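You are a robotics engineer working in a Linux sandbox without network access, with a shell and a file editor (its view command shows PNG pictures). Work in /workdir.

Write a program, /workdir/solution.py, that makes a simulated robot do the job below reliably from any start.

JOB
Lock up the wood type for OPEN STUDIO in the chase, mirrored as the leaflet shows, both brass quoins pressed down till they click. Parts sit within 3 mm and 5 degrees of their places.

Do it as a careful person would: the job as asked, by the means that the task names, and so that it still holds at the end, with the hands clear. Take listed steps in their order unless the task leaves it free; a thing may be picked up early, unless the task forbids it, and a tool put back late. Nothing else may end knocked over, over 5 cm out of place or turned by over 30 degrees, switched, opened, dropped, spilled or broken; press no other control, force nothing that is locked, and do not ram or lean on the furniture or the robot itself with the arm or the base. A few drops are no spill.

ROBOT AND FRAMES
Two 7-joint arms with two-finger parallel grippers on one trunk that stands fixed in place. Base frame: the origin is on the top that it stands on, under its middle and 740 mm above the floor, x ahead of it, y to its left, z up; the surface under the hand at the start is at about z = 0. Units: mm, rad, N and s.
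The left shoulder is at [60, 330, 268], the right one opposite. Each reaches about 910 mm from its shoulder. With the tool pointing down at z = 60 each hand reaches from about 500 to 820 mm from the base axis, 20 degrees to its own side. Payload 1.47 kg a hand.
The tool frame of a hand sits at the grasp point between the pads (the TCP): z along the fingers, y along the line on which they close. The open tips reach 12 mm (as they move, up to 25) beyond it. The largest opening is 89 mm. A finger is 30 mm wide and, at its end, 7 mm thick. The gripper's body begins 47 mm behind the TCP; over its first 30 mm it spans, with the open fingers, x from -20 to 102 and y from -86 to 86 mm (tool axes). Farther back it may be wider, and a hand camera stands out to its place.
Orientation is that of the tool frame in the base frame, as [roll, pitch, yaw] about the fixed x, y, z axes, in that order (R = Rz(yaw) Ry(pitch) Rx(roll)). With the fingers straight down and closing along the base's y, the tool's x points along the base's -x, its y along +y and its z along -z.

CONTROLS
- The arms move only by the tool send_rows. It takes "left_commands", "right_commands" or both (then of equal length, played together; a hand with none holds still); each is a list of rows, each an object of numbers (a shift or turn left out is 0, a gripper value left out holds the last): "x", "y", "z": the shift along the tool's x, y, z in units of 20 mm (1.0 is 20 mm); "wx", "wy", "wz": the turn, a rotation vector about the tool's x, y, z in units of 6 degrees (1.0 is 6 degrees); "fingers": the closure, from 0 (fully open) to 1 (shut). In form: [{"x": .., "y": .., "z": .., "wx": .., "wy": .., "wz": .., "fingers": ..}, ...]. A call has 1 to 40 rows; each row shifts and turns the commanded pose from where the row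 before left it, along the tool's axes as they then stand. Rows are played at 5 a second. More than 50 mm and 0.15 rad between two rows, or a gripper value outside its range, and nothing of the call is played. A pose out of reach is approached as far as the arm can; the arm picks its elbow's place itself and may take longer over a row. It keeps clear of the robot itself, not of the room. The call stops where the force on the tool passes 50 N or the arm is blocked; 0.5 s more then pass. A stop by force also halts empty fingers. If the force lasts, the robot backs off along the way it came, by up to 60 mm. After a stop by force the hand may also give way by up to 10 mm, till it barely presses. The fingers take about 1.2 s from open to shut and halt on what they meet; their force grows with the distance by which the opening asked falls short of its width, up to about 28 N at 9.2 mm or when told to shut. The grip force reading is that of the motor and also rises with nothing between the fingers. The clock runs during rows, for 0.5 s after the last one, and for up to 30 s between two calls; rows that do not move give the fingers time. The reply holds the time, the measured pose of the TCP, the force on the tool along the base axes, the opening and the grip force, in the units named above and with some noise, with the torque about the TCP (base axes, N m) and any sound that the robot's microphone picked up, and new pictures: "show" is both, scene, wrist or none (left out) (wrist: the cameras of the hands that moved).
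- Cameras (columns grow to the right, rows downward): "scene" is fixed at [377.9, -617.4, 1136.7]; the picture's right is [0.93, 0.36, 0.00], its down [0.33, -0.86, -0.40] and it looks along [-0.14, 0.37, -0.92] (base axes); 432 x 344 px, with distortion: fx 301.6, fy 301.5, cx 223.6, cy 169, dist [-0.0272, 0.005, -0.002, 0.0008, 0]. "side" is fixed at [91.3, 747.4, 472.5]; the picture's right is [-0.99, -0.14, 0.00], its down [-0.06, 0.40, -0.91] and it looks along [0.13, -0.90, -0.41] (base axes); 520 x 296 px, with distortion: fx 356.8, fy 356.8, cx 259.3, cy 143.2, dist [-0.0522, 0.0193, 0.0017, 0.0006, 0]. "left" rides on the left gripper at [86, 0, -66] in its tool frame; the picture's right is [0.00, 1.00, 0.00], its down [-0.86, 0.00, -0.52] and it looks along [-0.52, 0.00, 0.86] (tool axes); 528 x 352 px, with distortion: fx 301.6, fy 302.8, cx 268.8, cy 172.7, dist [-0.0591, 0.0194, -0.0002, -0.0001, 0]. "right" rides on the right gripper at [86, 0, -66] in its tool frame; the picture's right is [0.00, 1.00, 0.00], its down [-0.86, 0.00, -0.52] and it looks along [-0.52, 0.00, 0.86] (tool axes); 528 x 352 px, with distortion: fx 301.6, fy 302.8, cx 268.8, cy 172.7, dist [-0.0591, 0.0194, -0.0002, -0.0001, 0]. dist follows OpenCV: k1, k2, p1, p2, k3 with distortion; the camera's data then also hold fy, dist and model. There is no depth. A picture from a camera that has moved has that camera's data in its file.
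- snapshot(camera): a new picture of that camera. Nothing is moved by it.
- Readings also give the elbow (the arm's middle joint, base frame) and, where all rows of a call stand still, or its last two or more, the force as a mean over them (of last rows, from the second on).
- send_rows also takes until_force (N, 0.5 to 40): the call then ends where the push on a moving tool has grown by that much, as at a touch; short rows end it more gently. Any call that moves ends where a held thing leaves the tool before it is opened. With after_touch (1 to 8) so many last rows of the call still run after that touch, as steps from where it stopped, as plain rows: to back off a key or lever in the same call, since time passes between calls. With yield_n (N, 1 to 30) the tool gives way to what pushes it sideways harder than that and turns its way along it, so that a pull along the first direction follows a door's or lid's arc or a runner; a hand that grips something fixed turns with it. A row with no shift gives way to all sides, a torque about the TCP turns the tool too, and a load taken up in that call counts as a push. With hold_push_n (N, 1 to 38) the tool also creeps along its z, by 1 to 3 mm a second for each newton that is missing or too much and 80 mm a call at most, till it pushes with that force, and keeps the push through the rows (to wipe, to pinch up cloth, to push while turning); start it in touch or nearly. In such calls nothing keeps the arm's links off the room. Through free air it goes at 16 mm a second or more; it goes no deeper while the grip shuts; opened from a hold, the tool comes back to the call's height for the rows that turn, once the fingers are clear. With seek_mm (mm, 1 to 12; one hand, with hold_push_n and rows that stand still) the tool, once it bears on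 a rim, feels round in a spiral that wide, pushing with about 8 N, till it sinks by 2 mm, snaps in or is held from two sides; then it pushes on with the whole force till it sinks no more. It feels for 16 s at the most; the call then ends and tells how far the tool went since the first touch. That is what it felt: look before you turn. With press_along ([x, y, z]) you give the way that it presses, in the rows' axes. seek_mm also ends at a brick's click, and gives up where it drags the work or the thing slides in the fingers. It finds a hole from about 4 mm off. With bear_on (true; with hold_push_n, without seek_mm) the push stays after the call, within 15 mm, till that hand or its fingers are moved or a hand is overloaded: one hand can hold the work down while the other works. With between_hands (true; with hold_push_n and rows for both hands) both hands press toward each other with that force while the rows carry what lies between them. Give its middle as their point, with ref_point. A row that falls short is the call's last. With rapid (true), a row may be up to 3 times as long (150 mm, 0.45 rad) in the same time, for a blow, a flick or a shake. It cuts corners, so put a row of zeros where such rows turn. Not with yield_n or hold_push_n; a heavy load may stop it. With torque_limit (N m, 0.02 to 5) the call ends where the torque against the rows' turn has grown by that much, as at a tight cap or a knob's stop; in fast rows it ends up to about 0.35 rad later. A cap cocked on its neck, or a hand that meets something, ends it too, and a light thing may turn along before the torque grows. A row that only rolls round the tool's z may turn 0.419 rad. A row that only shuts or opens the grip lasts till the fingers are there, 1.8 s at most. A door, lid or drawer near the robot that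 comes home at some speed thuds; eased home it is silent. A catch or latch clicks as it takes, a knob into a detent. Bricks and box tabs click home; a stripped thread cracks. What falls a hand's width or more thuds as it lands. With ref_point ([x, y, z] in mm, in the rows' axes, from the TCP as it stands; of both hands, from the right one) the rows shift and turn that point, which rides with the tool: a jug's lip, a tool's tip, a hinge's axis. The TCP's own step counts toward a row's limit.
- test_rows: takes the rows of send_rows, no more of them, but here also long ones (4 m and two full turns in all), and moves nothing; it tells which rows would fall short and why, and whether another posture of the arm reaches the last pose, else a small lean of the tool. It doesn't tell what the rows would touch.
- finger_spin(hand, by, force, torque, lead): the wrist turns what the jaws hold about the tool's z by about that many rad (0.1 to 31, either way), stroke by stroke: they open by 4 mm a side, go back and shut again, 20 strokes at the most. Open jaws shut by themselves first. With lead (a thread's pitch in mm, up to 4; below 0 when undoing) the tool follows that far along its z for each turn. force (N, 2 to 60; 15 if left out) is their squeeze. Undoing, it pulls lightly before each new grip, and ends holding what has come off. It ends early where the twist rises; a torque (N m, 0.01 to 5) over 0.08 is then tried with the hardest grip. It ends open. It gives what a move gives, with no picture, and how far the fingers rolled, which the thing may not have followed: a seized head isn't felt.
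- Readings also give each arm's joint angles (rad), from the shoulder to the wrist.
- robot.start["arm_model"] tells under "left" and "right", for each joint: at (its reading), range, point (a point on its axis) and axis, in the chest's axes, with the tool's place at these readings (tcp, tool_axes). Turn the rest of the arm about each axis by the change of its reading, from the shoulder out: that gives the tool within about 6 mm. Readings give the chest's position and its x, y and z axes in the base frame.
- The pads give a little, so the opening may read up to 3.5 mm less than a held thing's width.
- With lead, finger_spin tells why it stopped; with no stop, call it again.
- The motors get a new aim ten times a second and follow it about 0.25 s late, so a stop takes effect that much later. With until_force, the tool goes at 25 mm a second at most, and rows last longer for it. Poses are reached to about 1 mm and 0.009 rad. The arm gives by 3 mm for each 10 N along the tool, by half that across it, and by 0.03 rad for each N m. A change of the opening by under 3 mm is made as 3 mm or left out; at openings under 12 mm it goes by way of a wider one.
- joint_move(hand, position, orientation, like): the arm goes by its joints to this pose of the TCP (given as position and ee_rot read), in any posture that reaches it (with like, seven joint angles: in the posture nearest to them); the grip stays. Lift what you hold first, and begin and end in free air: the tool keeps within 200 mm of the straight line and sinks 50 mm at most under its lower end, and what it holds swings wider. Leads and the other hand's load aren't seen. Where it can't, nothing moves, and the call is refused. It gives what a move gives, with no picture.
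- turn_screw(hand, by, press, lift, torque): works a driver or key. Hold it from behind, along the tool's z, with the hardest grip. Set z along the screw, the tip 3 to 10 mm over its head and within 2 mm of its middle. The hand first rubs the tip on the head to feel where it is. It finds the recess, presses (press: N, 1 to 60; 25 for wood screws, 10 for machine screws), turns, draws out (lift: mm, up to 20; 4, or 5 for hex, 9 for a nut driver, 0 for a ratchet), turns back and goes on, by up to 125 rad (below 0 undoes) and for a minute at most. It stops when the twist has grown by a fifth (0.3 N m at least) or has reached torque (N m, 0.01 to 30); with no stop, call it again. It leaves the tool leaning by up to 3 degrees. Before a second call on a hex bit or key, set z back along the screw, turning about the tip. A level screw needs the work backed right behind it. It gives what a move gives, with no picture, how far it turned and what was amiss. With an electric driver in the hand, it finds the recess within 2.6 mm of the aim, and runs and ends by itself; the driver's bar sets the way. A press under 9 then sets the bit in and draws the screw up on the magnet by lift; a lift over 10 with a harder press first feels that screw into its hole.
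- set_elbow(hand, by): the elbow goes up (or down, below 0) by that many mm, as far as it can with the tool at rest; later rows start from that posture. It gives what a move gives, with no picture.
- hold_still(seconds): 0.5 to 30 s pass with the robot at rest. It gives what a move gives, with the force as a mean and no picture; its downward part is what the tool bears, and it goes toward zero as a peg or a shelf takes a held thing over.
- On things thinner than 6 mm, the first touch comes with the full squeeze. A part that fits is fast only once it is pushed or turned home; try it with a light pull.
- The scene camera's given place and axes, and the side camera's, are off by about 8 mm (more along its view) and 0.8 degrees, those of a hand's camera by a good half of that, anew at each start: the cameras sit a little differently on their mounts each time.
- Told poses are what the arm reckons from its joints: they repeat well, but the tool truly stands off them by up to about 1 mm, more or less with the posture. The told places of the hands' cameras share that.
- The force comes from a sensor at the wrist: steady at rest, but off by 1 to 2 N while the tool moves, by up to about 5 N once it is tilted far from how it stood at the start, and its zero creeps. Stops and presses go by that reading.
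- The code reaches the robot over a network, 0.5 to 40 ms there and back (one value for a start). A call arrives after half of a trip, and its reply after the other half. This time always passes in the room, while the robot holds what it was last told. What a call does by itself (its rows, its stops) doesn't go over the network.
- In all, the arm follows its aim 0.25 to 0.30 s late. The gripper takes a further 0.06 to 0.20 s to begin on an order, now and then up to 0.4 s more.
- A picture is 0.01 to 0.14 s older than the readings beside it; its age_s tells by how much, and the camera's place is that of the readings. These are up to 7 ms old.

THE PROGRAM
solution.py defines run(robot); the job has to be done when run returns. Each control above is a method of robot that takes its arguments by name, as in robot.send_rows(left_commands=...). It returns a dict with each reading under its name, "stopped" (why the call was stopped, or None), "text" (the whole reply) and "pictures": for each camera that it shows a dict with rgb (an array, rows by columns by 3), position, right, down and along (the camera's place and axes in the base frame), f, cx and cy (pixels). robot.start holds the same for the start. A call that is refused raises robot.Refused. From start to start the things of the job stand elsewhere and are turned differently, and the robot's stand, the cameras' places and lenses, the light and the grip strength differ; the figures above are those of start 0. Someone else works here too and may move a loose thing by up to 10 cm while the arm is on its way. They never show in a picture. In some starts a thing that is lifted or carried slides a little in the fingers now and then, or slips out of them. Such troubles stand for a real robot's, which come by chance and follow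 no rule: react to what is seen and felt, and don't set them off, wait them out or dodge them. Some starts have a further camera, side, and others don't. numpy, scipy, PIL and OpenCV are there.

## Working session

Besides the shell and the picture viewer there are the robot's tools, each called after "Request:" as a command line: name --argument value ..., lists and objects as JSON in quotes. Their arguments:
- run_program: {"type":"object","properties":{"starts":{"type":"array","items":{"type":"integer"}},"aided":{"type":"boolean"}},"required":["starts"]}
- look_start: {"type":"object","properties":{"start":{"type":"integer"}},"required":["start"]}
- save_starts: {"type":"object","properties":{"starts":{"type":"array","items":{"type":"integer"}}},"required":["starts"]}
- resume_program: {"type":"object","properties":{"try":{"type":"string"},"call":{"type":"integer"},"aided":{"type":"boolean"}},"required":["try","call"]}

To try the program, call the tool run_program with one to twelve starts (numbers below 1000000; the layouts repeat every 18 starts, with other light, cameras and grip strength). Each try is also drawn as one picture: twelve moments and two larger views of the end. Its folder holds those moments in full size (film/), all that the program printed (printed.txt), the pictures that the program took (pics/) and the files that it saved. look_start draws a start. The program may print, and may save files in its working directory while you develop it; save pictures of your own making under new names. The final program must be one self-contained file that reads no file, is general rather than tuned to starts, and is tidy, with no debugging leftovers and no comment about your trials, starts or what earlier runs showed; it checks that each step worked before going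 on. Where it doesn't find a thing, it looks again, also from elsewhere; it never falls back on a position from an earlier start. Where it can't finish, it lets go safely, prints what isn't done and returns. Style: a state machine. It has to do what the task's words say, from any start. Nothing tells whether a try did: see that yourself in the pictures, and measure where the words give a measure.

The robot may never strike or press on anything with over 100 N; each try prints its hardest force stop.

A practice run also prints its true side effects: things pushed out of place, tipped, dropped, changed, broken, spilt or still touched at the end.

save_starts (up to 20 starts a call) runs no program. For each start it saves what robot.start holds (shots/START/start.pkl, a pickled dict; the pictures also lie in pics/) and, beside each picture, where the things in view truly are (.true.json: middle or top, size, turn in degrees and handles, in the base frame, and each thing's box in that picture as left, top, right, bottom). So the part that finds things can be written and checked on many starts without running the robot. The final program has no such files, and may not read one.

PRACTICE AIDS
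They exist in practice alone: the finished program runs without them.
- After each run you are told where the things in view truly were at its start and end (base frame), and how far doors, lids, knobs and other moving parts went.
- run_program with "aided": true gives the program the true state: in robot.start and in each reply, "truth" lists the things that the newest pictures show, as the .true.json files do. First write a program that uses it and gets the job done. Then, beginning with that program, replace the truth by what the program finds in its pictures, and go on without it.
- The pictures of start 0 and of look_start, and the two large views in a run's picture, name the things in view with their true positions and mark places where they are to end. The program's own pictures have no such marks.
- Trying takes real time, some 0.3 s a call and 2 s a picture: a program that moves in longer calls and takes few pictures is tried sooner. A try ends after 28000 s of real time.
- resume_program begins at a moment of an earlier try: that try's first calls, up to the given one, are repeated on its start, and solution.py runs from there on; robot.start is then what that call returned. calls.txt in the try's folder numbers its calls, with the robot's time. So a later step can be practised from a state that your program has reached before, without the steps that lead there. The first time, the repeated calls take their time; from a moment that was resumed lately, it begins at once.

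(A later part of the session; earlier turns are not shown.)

Request:
run_program --starts '[36,38,39,41,44,45,46,48,50,51]' --aided true

```text
start 36: the program ran to its end; ended at 1525 s after 810 calls; force stops 0; side effects: none; picture: runs/029_start36/film.png
truly, at the start (base frame, mm): star block middle [388.0, 36.0, 12.0], turned -61.0 degrees; letter o block middle [114.0, -471.0, 12.0], turned -114.0 degrees; letter p block middle [94.0, 73.0, 12.0], turned 96.0 degrees; letter e block middle [203.0, -475.0, 12.0], turned 10.0 degrees; letter n block middle [349.0, 113.0, 12.0], turned 5.0 degrees; star block middle [588.0, -457.0, 12.0], turned -83.0 degrees; letter s block middle [215.0, -227.0, 12.0], turned 127.0 degrees; letter t block middle [156.0, -57.0, 12.0], turned -99.0 degrees; letter u block middle [173.0, -648.0, 12.0], turned -59.0 degrees; letter d block middle [314.0, 38.0, 12.0], turned -50.0 degrees; letter i block middle [449.0, -446.0, 12.0], turned -60.0 degrees; letter o block middle [483.0, 210.0, 12.0], turned 146.0 degrees; thin reglet middle [178.0, 248.0, 6.0], turned -13.0 degrees; long spacing bar middle [279.0, -486.0, 9.0], turned -82.0 degrees; short spacing bar middle [486.0, 70.0, 9.0], turned 94.0 degrees; short quoin middle [379.0, -603.0, 8.0], turned -53.0 degrees
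truly, at the end (base frame, mm): star block middle [419.0, -256.0, 32.0], turned -90.0 degrees; letter o block middle [419.0, -230.0, 32.0], turned -90.0 degrees; letter p block middle [419.0, -201.0, 32.0], turned -90.0 degrees; letter e block middle [419.0, -175.0, 32.0], turned -90.0 degrees; letter n block middle [419.0, -147.0, 32.0], turned -90.0 degrees; star block middle [419.0, -120.0, 32.0], turned -90.0 degrees; letter s block middle [357.0, -252.0, 32.0], turned 90.0 degrees; letter t block middle [357.0, -225.0, 32.0], turned -90.0 degrees; letter u block middle [356.0, -197.0, 32.0], turned -90.0 degrees; letter d block middle [356.0, -167.0, 32.0], turned -90.0 degrees; letter i block middle [357.0, -146.0, 32.0], turned -90.0 degrees; letter o block middle [356.0, -124.0, 32.0], turned 90.0 degrees; thin reglet middle [388.0, -188.0, 29.0], turned 90.0 degrees; long spacing bar middle [322.0, -188.0, 29.0], turned -90.0 degrees; short spacing bar middle [387.0, -100.0, 29.0], turned 0.0 degrees; short quoin middle [388.0, -82.0, 31.0], turned -90.0 degrees
APPROACH: the right hand finds no way to [206. 242. 132.]
APPROACH: the right hand finds no way to [221. 239. 129.]
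SET_IN: the right hand stopped on its way: INJECTED S
SET_IN: the right hand stopped on its way: INJECTED U
SET_IN: the left hand stopped on its way: INJECTED D
SET_IN: the left hand stopped on its way: INJECTED O
SET_IN: the left hand stopped on its way: INJECTED short bar
INSERT: the left hand stopped on its way: INJECTED long quoin
INSERT: the right hand stopped on its way: INJECTED short quoin
END calls 810 pics 136 clock 1524 wall 1204 cpu 199 troubles 9

start 38: the program ran to its end; ended at 1636 s after 851 calls; force stops 0; side effects: none; picture: runs/029_start38/film.png
truly, at the start (base frame, mm): star block middle [150.0, 499.0, 12.0], turned 13.0 degrees; letter o block middle [226.0, -131.0, 12.0], turned 81.0 degrees; letter p block middle [223.0, 274.0, 12.0], turned -39.0 degrees; letter e block middle [261.0, -413.0, 12.0], turned 78.0 degrees; letter n block middle [484.0, 206.0, 12.0], turned -127.0 degrees; star block middle [254.0, -287.0, 12.0], turned -120.0 degrees; letter s block middle [126.0, -130.0, 12.0], turned 85.0 degrees; letter t block middle [314.0, 519.0, 12.0], turned -80.0 degrees; letter u block middle [434.0, -214.0, 12.0], turned -178.0 degrees; letter d block middle [159.0, 148.0, 12.0], turned 66.0 degrees; letter i block middle [240.0, -200.0, 12.0], turned -96.0 degrees; letter o block middle [40.0, 213.0, 12.0], turned -166.0 degrees; thin reglet middle [346.0, 428.0, 6.0], turned 13.0 degrees; long spacing bar middle [462.0, -107.0, 9.0], turned 45.0 degrees; short spacing bar middle [475.0, 343.0, 9.0], turned 86.0 degrees; short quoin middle [352.0, -192.0, 8.0], turned 20.0 degrees
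truly, at the end (base frame, mm): star block middle [369.0, -6.0, 32.0], turned -90.0 degrees; letter o block middle [369.0, 20.0, 32.0], turned 90.0 degrees; letter p block middle [369.0, 49.0, 32.0], turned -90.0 degrees; letter e block middle [369.0, 75.0, 32.0], turned -90.0 degrees; letter n block middle [369.0, 104.0, 32.0], turned -90.0 degrees; star block middle [369.0, 130.0, 32.0], turned -90.0 degrees; letter s block middle [307.0, -2.0, 32.0], turned 90.0 degrees; letter t block middle [307.0, 25.0, 32.0], turned -90.0 degrees; letter u block middle [307.0, 53.0, 32.0], turned -90.0 degrees; letter d block middle [307.0, 84.0, 32.0], turned -90.0 degrees; letter i block middle [307.0, 105.0, 32.0], turned -90.0 degrees; letter o block middle [307.0, 127.0, 32.0], turned -90.0 degrees; thin reglet middle [338.0, 63.0, 29.0], turned 90.0 degrees; long spacing bar middle [273.0, 66.0, 29.0], turned 90.0 degrees; short spacing bar middle [332.0, 153.0, 29.0], turned -3.0 degrees; short quoin middle [352.0, -192.0, 8.0], turned 20.0 degrees
PICK: the jaws did not close on the star
APPROACH: the right hand finds no way to [218. 275. 131.]
SET_IN: the left hand stopped on its way: INJECTED P
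SET_IN: the right hand stopped on its way: INJECTED reglet
PUSH_HOME: no room for a finger behind the T
PUSH_HOME: the finger met something behind the long bar
PUSH_HOME: the finger met something behind the long bar
SET_IN: the left hand stopped on its way: INJECTED short bar
PUSH_HOME: the finger met something behind the short bar
PUSH_HOME: the finger met something behind the short bar
PUSH_HOME: the finger met something behind the short bar
APPROACH: no way to take the short bar
PUSH_HOME: no room for a finger behind the long bar
PUSH_HOME: no room for a finger behind the long bar
END calls 851 pics 128 clock 1636 wall 1354 cpu 315 troubles 25

start 39: the program ran to its end; ended at 1401 s after 713 calls; force stops 0; side effects: none; picture: runs/029_start39/film.png
truly, at the start (base frame, mm): star block middle [206.0, 47.0, 12.0], turned 128.0 degrees; letter o block middle [151.0, -446.0, 12.0], turned 104.0 degrees; letter p block middle [109.0, 75.0, 12.0], turned 125.0 degrees; letter e block middle [435.0, -449.0, 12.0], turned -76.0 degrees; letter n block middle [542.0, -51.0, 12.0], turned -29.0 degrees; star block middle [502.0, -382.0, 12.0], turned -64.0 degrees; letter s block middle [248.0, -602.0, 12.0], turned 138.0 degrees; letter t block middle [113.0, -17.0, 12.0], turned 71.0 degrees; letter u block middle [319.0, -379.0, 12.0], turned -167.0 degrees; letter d block middle [202.0, -181.0, 12.0], turned 30.0 degrees; letter i block middle [229.0, -340.0, 12.0], turned 4.0 degrees; letter o block middle [246.0, 266.0, 12.0], turned -37.0 degrees; thin reglet middle [315.0, 67.0, 6.0], turned 72.0 degrees; long spacing bar middle [571.0, -515.0, 9.0], turned -43.0 degrees; short spacing bar middle [558.0, 203.0, 9.0], turned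 -153.0 degrees; short quoin middle [390.0, -662.0, 8.0], turned 112.0 degrees
truly, at the end (base frame, mm): star block middle [419.0, -120.0, 32.0], turned 90.0 degrees; letter o block middle [419.0, -230.0, 32.0], turned -90.0 degrees; letter p block middle [419.0, -201.0, 32.0], turned -90.0 degrees; letter e block middle [419.0, -175.0, 32.0], turned -90.0 degrees; letter n block middle [419.0, -147.0, 32.0], turned -90.0 degrees; star block middle [419.0, -256.0, 32.0], turned -90.0 degrees; letter s block middle [357.0, -252.0, 32.0], turned -90.0 degrees; letter t block middle [357.0, -225.0, 32.0], turned -90.0 degrees; letter u block middle [357.0, -197.0, 32.0], turned -90.0 degrees; letter d block middle [357.0, -167.0, 32.0], turned -90.0 degrees; letter i block middle [357.0, -146.0, 32.0], turned 90.0 degrees; letter o block middle [357.0, -124.0, 32.0], turned -90.0 degrees; thin reglet middle [388.0, -188.0, 29.0], turned -90.0 degrees; long spacing bar middle [323.0, -188.0, 29.0], turned 90.0 degrees; short spacing bar middle [387.0, -100.0, 29.0], turned 180.0 degrees; short quoin middle [388.0, -82.0, 31.0], turned 90.0 degrees
SET_IN: the left hand stopped on its way: INJECTED P
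SET_IN: the right hand stopped on its way: INJECTED E
SET_IN: the left hand stopped on its way: INJECTED T
APPROACH: the left hand finds no way to [ 240. -338.  131.]
SET_IN: the right hand stopped on its way: INJECTED I
SET_IN: the right hand stopped on its way: INJECTED long bar
SET_IN: the left hand stopped on its way: INJECTED short bar
END calls 713 pics 109 clock 1401 wall 1140 cpu 179 troubles 7

start 41: the program ran to its end; ended at 1198 s after 619 calls; force stops 0; side effects: none; picture: runs/029_start41/film.png
truly, at the start (base frame, mm): star block middle [128.0, 223.0, 12.0], turned 19.0 degrees; letter o block middle [327.0, -57.0, 12.0], turned 4.0 degrees; letter p block middle [431.0, 439.0, 12.0], turned 89.0 degrees; letter e block middle [319.0, -168.0, 12.0], turned 52.0 degrees; letter n block middle [430.0, 573.0, 12.0], turned 159.0 degrees; star block middle [417.0, -306.0, 12.0], turned 129.0 degrees; letter s block middle [534.0, -143.0, 12.0], turned 104.0 degrees; letter t block middle [200.0, 174.0, 12.0], turned -74.0 degrees; letter u block middle [173.0, 40.0, 12.0], turned -147.0 degrees; letter d block middle [352.0, 455.0, 12.0], turned -138.0 degrees; letter i block middle [292.0, -335.0, 12.0], turned 17.0 degrees; letter o block middle [177.0, 503.0, 12.0], turned 119.0 degrees; thin reglet middle [460.0, 339.0, 6.0], turned 144.0 degrees; long spacing bar middle [432.0, -96.0, 9.0], turned 117.0 degrees; short spacing bar middle [537.0, 161.0, 9.0], turned 63.0 degrees; short quoin middle [494.0, -211.0, 8.0], turned -136.0 degrees
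truly, at the end (base frame, mm): star block middle [419.0, 44.0, 32.0], turned 90.0 degrees; letter o block middle [419.0, 70.0, 32.0], turned 90.0 degrees; letter p block middle [419.0, 99.0, 32.0], turned -90.0 degrees; letter e block middle [419.0, 125.0, 32.0], turned -90.0 degrees; letter n block middle [419.0, 153.0, 32.0], turned 90.0 degrees; star block middle [419.0, 180.0, 32.0], turned -90.0 degrees; letter s block middle [357.0, 48.0, 32.0], turned -90.0 degrees; letter t block middle [357.0, 75.0, 32.0], turned -90.0 degrees; letter u block middle [356.0, 103.0, 32.0], turned -90.0 degrees; letter d block middle [356.0, 133.0, 32.0], turned -90.0 degrees; letter i block middle [356.0, 154.0, 32.0], turned 90.0 degrees; letter o block middle [356.0, 176.0, 32.0], turned 90.0 degrees; thin reglet middle [387.0, 112.0, 29.0], turned -90.0 degrees; long spacing bar middle [322.0, 112.0, 29.0], turned 90.0 degrees; short spacing bar middle [386.0, 200.0, 29.0], turned 0.0 degrees; short quoin middle [388.0, 218.0, 31.0], turned -90.0 degrees
SET_IN: the right hand stopped on its way: INJECTED reglet
SET_IN: the right hand stopped on its way: INJECTED S
SET_IN: the right hand stopped on its way: INJECTED long bar
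SET_IN: the right hand stopped on its way: INJECTED short bar
INSERT: the right hand stopped on its way: INJECTED long quoin
END calls 619 pics 99 clock 1198 wall 962 cpu 138 troubles 5

start 44: the program ran to its end; ended at 1475 s after 763 calls; force stops 0; side effects: none; picture: runs/029_start44/film.png
truly, at the start (base frame, mm): star block middle [153.0, 50.0, 12.0], turned 137.0 degrees; letter o block middle [375.0, -348.0, 12.0], turned -107.0 degrees; letter p block middle [517.0, -2.0, 12.0], turned -143.0 degrees; letter e block middle [322.0, -546.0, 12.0], turned 43.0 degrees; letter n block middle [316.0, 156.0, 12.0], turned -133.0 degrees; star block middle [148.0, -431.0, 12.0], turned -76.0 degrees; letter s block middle [541.0, -298.0, 12.0], turned -68.0 degrees; letter t block middle [470.0, 249.0, 12.0], turned 121.0 degrees; letter u block middle [90.0, -507.0, 12.0], turned -149.0 degrees; letter d block middle [365.0, 245.0, 12.0], turned 18.0 degrees; letter i block middle [193.0, -306.0, 12.0], turned 139.0 degrees; letter o block middle [437.0, 324.0, 12.0], turned 18.0 degrees; thin reglet middle [409.0, 81.0, 6.0], turned 95.0 degrees; long spacing bar middle [511.0, -423.0, 9.0], turned -66.0 degrees; short spacing bar middle [154.0, -72.0, 9.0], turned 169.0 degrees; short quoin middle [341.0, -450.0, 8.0], turned 94.0 degrees
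truly, at the end (base frame, mm): star block middle [418.0, -255.0, 32.0], turned 90.0 degrees; letter o block middle [418.0, -230.0, 32.0], turned -90.0 degrees; letter p block middle [418.0, -201.0, 32.0], turned -90.0 degrees; letter e block middle [418.0, -175.0, 32.0], turned -90.0 degrees; letter n block middle [418.0, -147.0, 32.0], turned -90.0 degrees; star block middle [418.0, -120.0, 32.0], turned 90.0 degrees; letter s block middle [356.0, -252.0, 32.0], turned -90.0 degrees; letter t block middle [356.0, -225.0, 32.0], turned -90.0 degrees; letter u block middle [356.0, -197.0, 32.0], turned -90.0 degrees; letter d block middle [356.0, -167.0, 32.0], turned -90.0 degrees; letter i block middle [356.0, -146.0, 32.0], turned 90.0 degrees; letter o block middle [356.0, -124.0, 32.0], turned -90.0 degrees; thin reglet middle [387.0, -188.0, 29.0], turned 90.0 degrees; long spacing bar middle [323.0, -188.0, 29.0], turned -90.0 degrees; short spacing bar middle [388.0, -100.0, 29.0], turned -180.0 degrees; short quoin middle [388.0, -82.0, 31.0], turned -90.0 degrees
SET_IN: the right hand stopped on its way: INJECTED star
SET_IN: the left hand stopped on its way: INJECTED reglet
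SET_IN: the right hand stopped on its way: INJECTED U
SET_IN: the right hand stopped on its way: INJECTED long bar
PICK: the left hand could not rise: stopped in row 4 (left hand): the held thing left the tool; the commanded pose is now the measured one
INSERT: the right hand stopped on its way: INJECTED long quoin
INSERT: the right hand stopped on its way: INJECTED short quoin
END calls 763 pics 116 clock 1475 wall 1160 cpu 170 troubles 7

start 45: the program ran to its end; ended at 1383 s after 722 calls; force stops 0; side effects: none; picture: runs/029_start45/film.png
truly, at the start (base frame, mm): star block middle [277.0, 295.0, 12.0], turned -150.0 degrees; letter o block middle [180.0, -445.0, 12.0], turned 108.0 degrees; letter p block middle [163.0, 47.0, 12.0], turned 51.0 degrees; letter e block middle [379.0, -421.0, 12.0], turned 76.0 degrees; letter n block middle [140.0, 229.0, 12.0], turned 26.0 degrees; star block middle [162.0, -83.0, 12.0], turned 179.0 degrees; letter s block middle [378.0, -188.0, 12.0], turned 121.0 degrees; letter t block middle [293.0, 219.0, 12.0], turned 30.0 degrees; letter u block middle [230.0, -283.0, 12.0], turned -136.0 degrees; letter d block middle [538.0, 81.0, 12.0], turned 83.0 degrees; letter i block middle [277.0, -390.0, 12.0], turned 141.0 degrees; letter o block middle [161.0, 114.0, 12.0], turned -64.0 degrees; thin reglet middle [494.0, 179.0, 6.0], turned 174.0 degrees; long spacing bar middle [450.0, -283.0, 9.0], turned 37.0 degrees; short spacing bar middle [502.0, 324.0, 9.0], turned -169.0 degrees; short quoin middle [286.0, -487.0, 8.0], turned 4.0 degrees
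truly, at the end (base frame, mm): star block middle [419.0, 80.0, 32.0], turned -90.0 degrees; letter o block middle [419.0, -30.0, 32.0], turned -90.0 degrees; letter p block middle [419.0, -1.0, 32.0], turned -90.0 degrees; letter e block middle [419.0, 25.0, 32.0], turned -90.0 degrees; letter n block middle [419.0, 53.0, 32.0], turned 90.0 degrees; star block middle [419.0, -56.0, 32.0], turned -90.0 degrees; letter s block middle [357.0, -52.0, 32.0], turned 90.0 degrees; letter t block middle [357.0, -25.0, 32.0], turned -90.0 degrees; letter u block middle [357.0, 3.0, 32.0], turned -90.0 degrees; letter d block middle [357.0, 33.0, 32.0], turned -90.0 degrees; letter i block middle [357.0, 54.0, 32.0], turned -90.0 degrees; letter o block middle [357.0, 76.0, 32.0], turned -90.0 degrees; thin reglet middle [388.0, 12.0, 29.0], turned 90.0 degrees; long spacing bar middle [323.0, 13.0, 29.0], turned 90.0 degrees; short spacing bar middle [387.0, 100.0, 29.0], turned 180.0 degrees; short quoin middle [388.0, 118.0, 31.0], turned 90.0 degrees
SET_IN: the left hand stopped on its way: INJECTED reglet
SET_IN: the right hand stopped on its way: INJECTED I
SET_IN: the right hand stopped on its way: INJECTED long bar
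SET_IN: the left hand stopped on its way: INJECTED short bar
INSERT: the right hand stopped on its way: INJECTED long quoin
APPROACH: the right hand finds no way to [ 269. -489.  130.]
INSERT: the right hand stopped on its way: INJECTED short quoin
END calls 722 pics 115 clock 1383 wall 1138 cpu 175 troubles 7

start 46: the program ran to its end; ended at 1120 s after 601 calls; force stops 0; side effects: none; picture: runs/029_start46/film.png
truly, at the start (base frame, mm): star block middle [158.0, 250.0, 12.0], turned -67.0 degrees; letter o block middle [194.0, -66.0, 12.0], turned -49.0 degrees; letter p block middle [238.0, 470.0, 12.0], turned -177.0 degrees; letter e block middle [454.0, -248.0, 12.0], turned -57.0 degrees; letter n block middle [300.0, 387.0, 12.0], turned 149.0 degrees; star block middle [433.0, -398.0, 12.0], turned 102.0 degrees; letter s block middle [559.0, -102.0, 12.0], turned -117.0 degrees; letter t block middle [313.0, 212.0, 12.0], turned 43.0 degrees; letter u block middle [115.0, -197.0, 12.0], turned -50.0 degrees; letter d block middle [151.0, 6.0, 12.0], turned 178.0 degrees; letter i block middle [552.0, 32.0, 12.0], turned 5.0 degrees; letter o block middle [157.0, 184.0, 12.0], turned 39.0 degrees; thin reglet middle [469.0, 283.0, 6.0], turned 122.0 degrees; long spacing bar middle [312.0, -158.0, 9.0], turned 180.0 degrees; short spacing bar middle [440.0, 464.0, 9.0], turned -156.0 degrees; short quoin middle [300.0, -319.0, 8.0], turned -98.0 degrees
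truly, at the end (base frame, mm): star block middle [419.0, 80.0, 32.0], turned -90.0 degrees; letter o block middle [419.0, -30.0, 32.0], turned -90.0 degrees; letter p block middle [419.0, -1.0, 32.0], turned -90.0 degrees; letter e block middle [419.0, 25.0, 32.0], turned -90.0 degrees; letter n block middle [419.0, 53.0, 32.0], turned 90.0 degrees; star block middle [419.0, -56.0, 32.0], turned 90.0 degrees; letter s block middle [357.0, -52.0, 32.0], turned -90.0 degrees; letter t block middle [357.0, -25.0, 32.0], turned -90.0 degrees; letter u block middle [357.0, 3.0, 32.0], turned -90.0 degrees; letter d block middle [357.0, 33.0, 32.0], turned -90.0 degrees; letter i block middle [357.0, 54.0, 32.0], turned -90.0 degrees; letter o block middle [357.0, 76.0, 32.0], turned 90.0 degrees; thin reglet middle [388.0, 12.0, 29.0], turned -90.0 degrees; long spacing bar middle [323.0, 12.0, 29.0], turned -90.0 degrees; short spacing bar middle [387.0, 100.0, 29.0], turned 180.0 degrees; short quoin middle [388.0, 118.0, 31.0], turned -90.0 degrees
SET_IN: the right hand stopped on its way: INJECTED T
APPROACH: the right hand finds no way to [157. 183. 133.]
SET_IN: the right hand stopped on its way: INJECTED O
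SET_IN: the left hand stopped on its way: INJECTED short bar
INSERT: the left hand stopped on its way: INJECTED long quoin
END calls 601 pics 93 clock 1120 wall 915 cpu 125 troubles 5

start 48: the program ran to its end; ended at 1229 s after 676 calls; force stops 0; side effects: none; picture: runs/029_start48/film.png
truly, at the start (base frame, mm): star block middle [546.0, 454.0, 12.0], turned -102.0 degrees; letter o block middle [523.0, -133.0, 12.0], turned -145.0 degrees; letter p block middle [186.0, 229.0, 12.0], turned -153.0 degrees; letter e block middle [281.0, -46.0, 12.0], turned -127.0 degrees; letter n block middle [153.0, 402.0, 12.0], turned -35.0 degrees; star block middle [208.0, 139.0, 12.0], turned 168.0 degrees; letter s block middle [222.0, -194.0, 12.0], turned 84.0 degrees; letter t block middle [398.0, 404.0, 12.0], turned -15.0 degrees; letter u block middle [356.0, -356.0, 12.0], turned 83.0 degrees; letter d block middle [263.0, 345.0, 12.0], turned 82.0 degrees; letter i block middle [398.0, -176.0, 12.0], turned 54.0 degrees; letter o block middle [312.0, 539.0, 12.0], turned -10.0 degrees; thin reglet middle [515.0, 207.0, 6.0], turned -80.0 degrees; long spacing bar middle [500.0, -23.0, 9.0], turned -172.0 degrees; short spacing bar middle [483.0, 368.0, 9.0], turned 90.0 degrees; short quoin middle [194.0, -25.0, 8.0], turned 128.0 degrees
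truly, at the end (base frame, mm): star block middle [419.0, 180.0, 32.0], turned -90.0 degrees; letter o block middle [419.0, 70.0, 32.0], turned -90.0 degrees; letter p block middle [419.0, 99.0, 32.0], turned -90.0 degrees; letter e block middle [419.0, 125.0, 32.0], turned -90.0 degrees; letter n block middle [419.0, 153.0, 32.0], turned -90.0 degrees; star block middle [419.0, 44.0, 32.0], turned -90.0 degrees; letter s block middle [357.0, 48.0, 32.0], turned 90.0 degrees; letter t block middle [357.0, 75.0, 32.0], turned -90.0 degrees; letter u block middle [356.0, 103.0, 32.0], turned -90.0 degrees; letter d block middle [356.0, 133.0, 32.0], turned -90.0 degrees; letter i block middle [356.0, 154.0, 32.0], turned 90.0 degrees; letter o block middle [356.0, 176.0, 32.0], turned -90.0 degrees; thin reglet middle [388.0, 112.0, 29.0], turned -90.0 degrees; long spacing bar middle [322.0, 113.0, 29.0], turned -90.0 degrees; short spacing bar middle [387.0, 200.0, 29.0], turned -180.0 degrees; short quoin middle [388.0, 218.0, 31.0], turned 90.0 degrees
SET_IN: the left hand stopped on its way: INJECTED star
SET_IN: the right hand stopped on its way: INJECTED reglet
PICK: the right hand could not rise: stopped in row 6 (right hand): the held thing left the tool; the commanded pose is now the measured one
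SET_IN: the right hand stopped on its way: INJECTED U
SET_IN: the left hand stopped on its way: INJECTED short bar
PICK: the fingers met something above the long quoin
APPROACH: the left hand finds no way to [122. 562. 128.]
INSERT: the left hand stopped on its way: INJECTED long quoin
INSERT: the left hand stopped on its way: INJECTED short quoin
END calls 676 pics 102 clock 1229 wall 983 cpu 132 troubles 9

start 50: the program ran to its end; ended at 1452 s after 754 calls; force stops 0; side effects: none; picture: runs/029_start50/film.png
truly, at the start (base frame, mm): star block middle [242.0, 423.0, 12.0], turned 146.0 degrees; letter o block middle [197.0, -211.0, 12.0], turned 2.0 degrees; letter p block middle [202.0, 186.0, 12.0], turned 111.0 degrees; letter e block middle [106.0, -191.0, 12.0], turned -49.0 degrees; letter n block middle [181.0, 250.0, 12.0], turned 88.0 degrees; star block middle [400.0, -83.0, 12.0], turned 73.0 degrees; letter s block middle [518.0, -39.0, 12.0], turned -68.0 degrees; letter t block middle [157.0, 545.0, 12.0], turned 92.0 degrees; letter u block middle [531.0, -111.0, 12.0], turned 39.0 degrees; letter d block middle [405.0, 529.0, 12.0], turned 47.0 degrees; letter i block middle [258.0, -292.0, 12.0], turned -85.0 degrees; letter o block middle [381.0, 446.0, 12.0], turned 37.0 degrees; thin reglet middle [522.0, 293.0, 6.0], turned -103.0 degrees; long spacing bar middle [512.0, -220.0, 9.0], turned -149.0 degrees; short spacing bar middle [570.0, 444.0, 9.0], turned -49.0 degrees; short quoin middle [168.0, -101.0, 8.0], turned -45.0 degrees
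truly, at the end (base frame, mm): star block middle [419.0, 180.0, 32.0], turned 90.0 degrees; letter o block middle [357.0, 176.0, 32.0], turned 90.0 degrees; letter p block middle [419.0, 99.0, 32.0], turned -90.0 degrees; letter e block middle [419.0, 125.0, 32.0], turned -90.0 degrees; letter n block middle [419.0, 153.0, 32.0], turned 90.0 degrees; star block middle [419.0, 45.0, 32.0], turned 90.0 degrees; letter s block middle [357.0, 48.0, 32.0], turned -90.0 degrees; letter t block middle [357.0, 75.0, 32.0], turned -90.0 degrees; letter u block middle [357.0, 103.0, 32.0], turned -90.0 degrees; letter d block middle [357.0, 133.0, 32.0], turned -90.0 degrees; letter i block middle [357.0, 154.0, 32.0], turned -90.0 degrees; letter o block middle [419.0, 70.0, 32.0], turned -90.0 degrees; thin reglet middle [388.0, 112.0, 29.0], turned -90.0 degrees; long spacing bar middle [323.0, 113.0, 29.0], turned -90.0 degrees; short spacing bar middle [388.0, 200.0, 29.0], turned 1.0 degrees; short quoin middle [388.0, 218.0, 31.0], turned -90.0 degrees
SET_IN: the left hand stopped on its way: INJECTED O
SET_IN: the right hand stopped on its way: INJECTED E
APPROACH: the right hand finds no way to [185. 250. 132.]
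SET_IN: the right hand stopped on its way: INJECTED reglet
SET_IN: the right hand stopped on its way: INJECTED S
SET_IN: the left hand stopped on its way: INJECTED O
SET_IN: the right hand stopped on its way: INJECTED long bar
SET_IN: the left hand stopped on its way: INJECTED short bar
INSERT: the right hand stopped on its way: INJECTED short quoin
END calls 754 pics 117 clock 1452 wall 1151 cpu 183 troubles 9

start 51: the program ran to its end; ended at 1067 s after 568 calls; force stops 0; side effects: none; picture: runs/029_start51/film.png
truly, at the start (base frame, mm): star block middle [204.0, 66.0, 12.0], turned 37.0 degrees; letter o block middle [200.0, -257.0, 12.0], turned 136.0 degrees; letter p block middle [553.0, 83.0, 12.0], turned 147.0 degrees; letter e block middle [514.0, -211.0, 12.0], turned 134.0 degrees; letter n block middle [118.0, 127.0, 12.0], turned -62.0 degrees; star block middle [296.0, -464.0, 12.0], turned -157.0 degrees; letter s block middle [529.0, -107.0, 12.0], turned -155.0 degrees; letter t block middle [483.0, 391.0, 12.0], turned 153.0 degrees; letter u block middle [481.0, -300.0, 12.0], turned -106.0 degrees; letter d block middle [468.0, 317.0, 12.0], turned 165.0 degrees; letter i block middle [305.0, -162.0, 12.0], turned 147.0 degrees; letter o block middle [298.0, 254.0, 12.0], turned -64.0 degrees; thin reglet middle [549.0, 283.0, 6.0], turned -81.0 degrees; long spacing bar middle [180.0, -135.0, 9.0], turned -57.0 degrees; short spacing bar middle [214.0, 333.0, 9.0], turned -89.0 degrees; short quoin middle [266.0, -266.0, 8.0], turned 103.0 degrees
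truly, at the end (base frame, mm): star block middle [419.0, -56.0, 32.0], turned 90.0 degrees; letter o block middle [357.0, 76.0, 32.0], turned 90.0 degrees; letter p block middle [419.0, -1.0, 32.0], turned -90.0 degrees; letter e block middle [419.0, 25.0, 32.0], turned -90.0 degrees; letter n block middle [419.0, 53.0, 32.0], turned -90.0 degrees; star block middle [419.0, 80.0, 32.0], turned -90.0 degrees; letter s block middle [357.0, -52.0, 32.0], turned -90.0 degrees; letter t block middle [357.0, -25.0, 32.0], turned -90.0 degrees; letter u block middle [357.0, 3.0, 32.0], turned -90.0 degrees; letter d block middle [357.0, 33.0, 32.0], turned -90.0 degrees; letter i block middle [357.0, 54.0, 32.0], turned 90.0 degrees; letter o block middle [419.0, -30.0, 32.0], turned -90.0 degrees; thin reglet middle [388.0, 12.0, 29.0], turned 90.0 degrees; long spacing bar middle [323.0, 13.0, 29.0], turned -90.0 degrees; short spacing bar middle [387.0, 100.0, 29.0], turned 180.0 degrees; short quoin middle [388.0, 118.0, 31.0], turned 90.0 degrees
SET_IN: the right hand stopped on its way: INJECTED reglet
SET_IN: the right hand stopped on its way: INJECTED O
SET_IN: the left hand stopped on its way: INJECTED short bar
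INSERT: the right hand stopped on its way: INJECTED long quoin
END calls 568 pics 89 clock 1067 wall 888 cpu 127 troubles 4
```

```bash
cd /workdir && for d in runs/029_start*; do echo -n "$(grep -c snap $d/out.txt) "; done; echo; n=$(grep -n "SET_IN T " runs/029_start38/out.txt | head -1| cut -d: -f1); tail -n +$((n-10)) runs/029_start38/out.txt | grep -v "set_elbow\|joint_move\|cpu\|RECOVER\| PICK \|APPROACH . \| at \[.*score" | cut -c1-160 | head -66
```

```text
2 0 2 2 2 2 2 2 2 2 
  forme star(0.0,0.0,0.0|0.73) reglet(0.0,0.0,0.1|0.81) S(-2.4,-2.0,2.1|0.83) off [-0.4  0.1  0. ]
#411 t=731 PUSH_HOME S [left]
    #419 send_rows right t=750.5 at [306.3, -29.6, 45.1] F [-0.2, 0.9, -1.2] w 88.8 stopped in row 12 (right hand): TOUCH  
  forme star(0.0,0.0,0.0|0.73) reglet(0.0,0.0,0.1|0.81) S(0.0,-0.4,0.2|0.87) off [ 3.  -0.3  0. ]
#432 t=777 SET_IN T [left]
  in hand T moved [-0.5  0.1  0.3] turned [-0.   0.6  0.2] score 0.79 w 50.0
    #437 send_rows left t=787.4 at [295.2, 31.8, 53.0] F [-1.2, 1.5, 0.3] w 50.0 stopped in row 12 (left hand): TOUCH  
#439 t=790 PUSH_HOME T [left]
    #445 send_rows left t=797.0 at [261.0, 28.0, 59.6] F [-1.5, 0.6, 2.1] w 0.0 stopped in row 4 (left hand): TOUCH  
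    #446 send_rows left t=800.3 at [275.0, 28.6, 59.8] F [-2.7, 0.4, 0.9] w 0.0 stopped in row 14 (left hand): TOUCH  
  forme reglet(0.0,0.0,0.1|0.81) S(-0.3,-2.8,2.3|0.88) T(-1.2,-1.8,1.2|0.84) off [-0.4  0.1  0. ]
#448 t=804 PUSH_HOME S [left]
    #453 send_rows left t=812.7 at [275.0, -6.5, 61.2] F [-2.8, 0.5, 0.6] w 0.0 stopped in row 10 (left hand): TOUCH  
  forme star(0.0,0.0,0.0|0.73) reglet(0.0,0.0,0.1|0.81) S(-0.6,-2.0,2.0|0.82) T(-1.2,-1.4,1.0|0.85) off [-0.4  0.1  0. ]
#455 t=816 SEARCH U [left]
  loose long quoin(333,301):0.85 long bar(461,-108):0.89 short quoin(351,-192):0.90 D(155,145):0.80 O(37,214):0.79 short bar(475,343):0.85 I(239,-200):0.83 U(43
#463 t=831 SET_IN U [left]
  in hand U moved [-0.  -0.2 -0.1] turned [-0.3  0.1 -0.1] score 0.74 w 50.0
    #469 send_rows left t=843.7 at [288.3, 57.5, 51.3] F [-1.4, 1.5, -0.4] w 50.0 stopped in row 12 (left hand): TOUCH  
#471 t=846 PUSH_HOME U [left]
    #477 send_rows left t=855.4 at [275.0, 55.8, 60.6] F [-2.5, 0.7, 0.5] w 0.0 stopped in row 16 (left hand): TOUCH  
  forme S(-0.5,-2.7,1.4|0.87) T(-0.7,-2.3,1.0|0.88) U(-0.9,-1.1,0.4|0.85) off [-0.4  0.1  0. ]
#479 t=859 PUSH_HOME T [left]
    #483 send_rows left t=872.9 at [271.5, 28.4, 59.8] F [-1.0, 0.5, 0.5] w 0.0 stopped in row 4 (left hand): TOUCH  
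    #484 send_rows left t=875.7 at [274.9, 28.7, 59.9] F [-2.4, 0.5, 0.7] w 0.0 stopped in row 11 (left hand): TOUCH  
  forme reglet(0.0,0.0,0.1|0.81) S(-0.6,-2.4,1.8|0.87) T(-0.8,-1.5,0.8|0.84) U(-1.2,-0.7,0.6|0.85) off [-0.4  0.1  0. ]
#495 t=901 SET_IN D [right]
  in hand D moved [ 1.1 -0.3 -0.4] turned [ 0.4  0.6 -0.9] score 0.75 w 50.0
    #500 send_rows right t=914.8 at [293.6, 89.1, 55.8] F [-0.8, 0.9, 0.1] w 50.0 stopped in row 13 (right hand): TOUCH  
#502 t=917 PUSH_HOME D [right]
    #508 send_rows right t=923.7 at [262.6, 87.6, 59.6] F [-0.6, -0.2, 0.2] w 0.0 stopped in row 3 (right hand): TOUCH  
    #509 send_rows right t=928.4 at [274.6, 88.5, 59.9] F [-2.4, 0.2, 0.9] w 0.0 stopped in row 21 (right hand): TOUCH  
  forme T(-0.5,-0.1,0.3|0.85) U(-0.6,-0.3,0.9|0.84) D(-1.8,-0.1,1.0|0.87) off [0.4 0.2 0. ]
#511 t=932 PUSH_HOME D [right]
    #516 send_rows right t=942.0 at [306.0, 58.7, 50.7] F [-0.5, 1.1, -1.3] w 88.8 stopped in row 14 (right hand): TOUCH  
  forme T(0.0,-0.5,0.1|0.86) U(0.0,-0.8,0.3|0.85) D(0.0,-0.3,0.4|0.82) off [ 1.4 -0.3  0. ]
#525 t=959 SET_IN I [right]
  in hand I moved [ 0.  -0.3 -0.8] turned [-0.1  1.   0. ] score 0.82 w 50.0
    #530 send_rows right t=968.2 at [287.1, 115.3, 51.8] F [-0.8, 1.3, 0.2] w 50.0 stopped in row 13 (right hand): TOUCH  
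#532 t=970 PUSH_HOME I [right]
    #538 send_rows right t=985.4 at [319.8, 116.7, 58.8] F [-2.4, 0.0, 0.3] w 88.8 stopped in row 18 (right hand): TOUCH  
  forme U(-0.0,-1.1,0.6|0.85) D(-0.0,-0.8,0.0|0.87) I(-0.7,-0.0,1.3|0.77) off [-0.2  1.   0. ]
#549 t=1017 SET_ASIDE O [left]
  in hand O moved [-0.1 -0.  -0.4] turned [ 0.1 -0.4  0.5] score 0.75 w 30.0
    #553 send_rows left t=1025.5 at [304.4, -146.8, 32.2] F [-0.9, 0.7, 0.9] w 30.0 stopped in row 13 (left hand): TOUCH  
#561 t=1040 SET_IN O [left]
  in hand O moved [-0.  -0.  -0.5] turned [-0.2 -0.4  0.2] score 0.75 w 50.0
    #566 send_rows left t=1050.2 at [287.3, 129.4, 50.9] F [-0.9, 2.3, 0.1] w 50.0 stopped in row 12 (left hand): TOUCH  
#568 t=1053 PUSH_HOME O [left]
    #574 send_rows left t=1062.4 at [275.0, 127.7, 59.7] F [-2.0, 0.8, 0.6] w 0.0 stopped in row 18 (left hand): TOUCH  
  forme D(-0.0,-1.0,1.4|0.88) I(0.0,0.0,2.0|0.84) O(-0.9,0.0,0.3|0.83) off [-0.4  0.1  0. ]
#576 t=1066 PUSH_HOME T [left]
PUSH_HOME: no room for a finger behind the T
#580 t=1084 PUSH_HOME O [left]
    #588 send_rows right t=1110.9 at [322.2, 56.1, 46.0] F [-2.1, -0.5, 0.3] w 88.8 stopped in row 14 (right hand): TOUCH  
  forme star(0.0,0.0,0.1|0.78) O(0.0,0.0,0.0|0.78) P(0.0,0.0,1.3|0.77) E(0.0,0.0,0.1|0.81) N(0.0,0.0,1.7|0.85) star(0.0,0.0,1.8|0.87) reglet(0.0,0.0,0.1|0.81) S
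#591 t=1116 APPROACH long bar [right]
#597 t=1126 SET_IN long bar [right]
  in hand long bar moved [-1.3  0.7  1.1] turned [-0.  -1.2 -1.5] score 0.59 w 18.0
#602 t=1134 PUSH_HOME long bar [right]
    #607 send_rows right t=1141.2 at [258.3, 102.1, 55.1] F [0.1, -1.0, 1.0] w 88.8 stopped in row 5 (right hand): TOUCH  
    #608 send_rows right t=1143.5 at [258.2, 102.7, 53.8] F [0.3, -0.9, 2.1] w 89.2 stopped in row 9 (right hand): TOUCH  
    #609 send_rows right t=1145.9 at [259.0, 103.0, 53.8] F [-0.1, -0.3, 2.6] w 89.2 stopped in row 9 (right hand): TOUCH  
PUSH_HOME: the finger met something behind the long bar
#614 t=1154 PUSH_HOME long bar [right]
    #620 send_rows right t=1160.6 at [257.8, 109.3, 59.9] F [0.6, -1.1, 0.8] w 88.8 stopped in row 6 (right hand): TOUCH  
```

```bash
cd /workdir && wc -l src/*.py && cat build.sh && ls runs | tail -30
```

```text
   154 src/a_geometry.py
   207 src/b_models.py
   166 src/c_vision.py
   357 src/d_finding.py
   246 src/e_arm.py
   321 src/f_bench.py
   405 src/g_plans.py
   584 src/h_job.py
  2440 total
#!/bin/bash
# build.sh [dev [stop [run call]]]
cd /workdir
python3 - "$@" <<'P'
import sys,glob,pickle,base64
text='\n\n\n'.join(open(f).read().strip('\n') for f in sorted(glob.glob('src/*.py')))+'\n'
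open('lib.py','w').write(text)
res='None'
if len(sys.argv)>4:
    snaps=pickle.load(open(glob.glob('runs/%03d_start%s'%(int(sys.argv[3].partition(':')[0]),sys.argv[3].partition(':')[2] or '*'))[0]+'/snaps.pkl','rb')); n=int(sys.argv[4])
    if n not in snaps: print('have',sorted(snaps)); sys.exit(1)
    res=repr((n,base64.b64encode(snaps[n]).decode()))
if len(sys.argv)>1: text+=open('dev.py').read().replace('__STOP__',sys.argv[2] if len(sys.argv)>2 else '0').replace('__RESUME__',res)
import os
if os.environ.get('DROP'): text+=open('dev_drop.py').read()
open('solution.py','w').write(text)
compile(text,'solution.py','exec')
P
024_start44
024_start45
024_start46
025_start36
025_start37
025_start38
025_start39
025_start41
025_start44
025_start47
025_start48
025_start49
025_start51
025_start52
025_start53
026_start37
026_start49
027_start37
027_start49
028_start49
029_start36
029_start38
029_start39
029_start41
029_start44
029_start45
029_start46
029_start48
029_start50
029_start51
```

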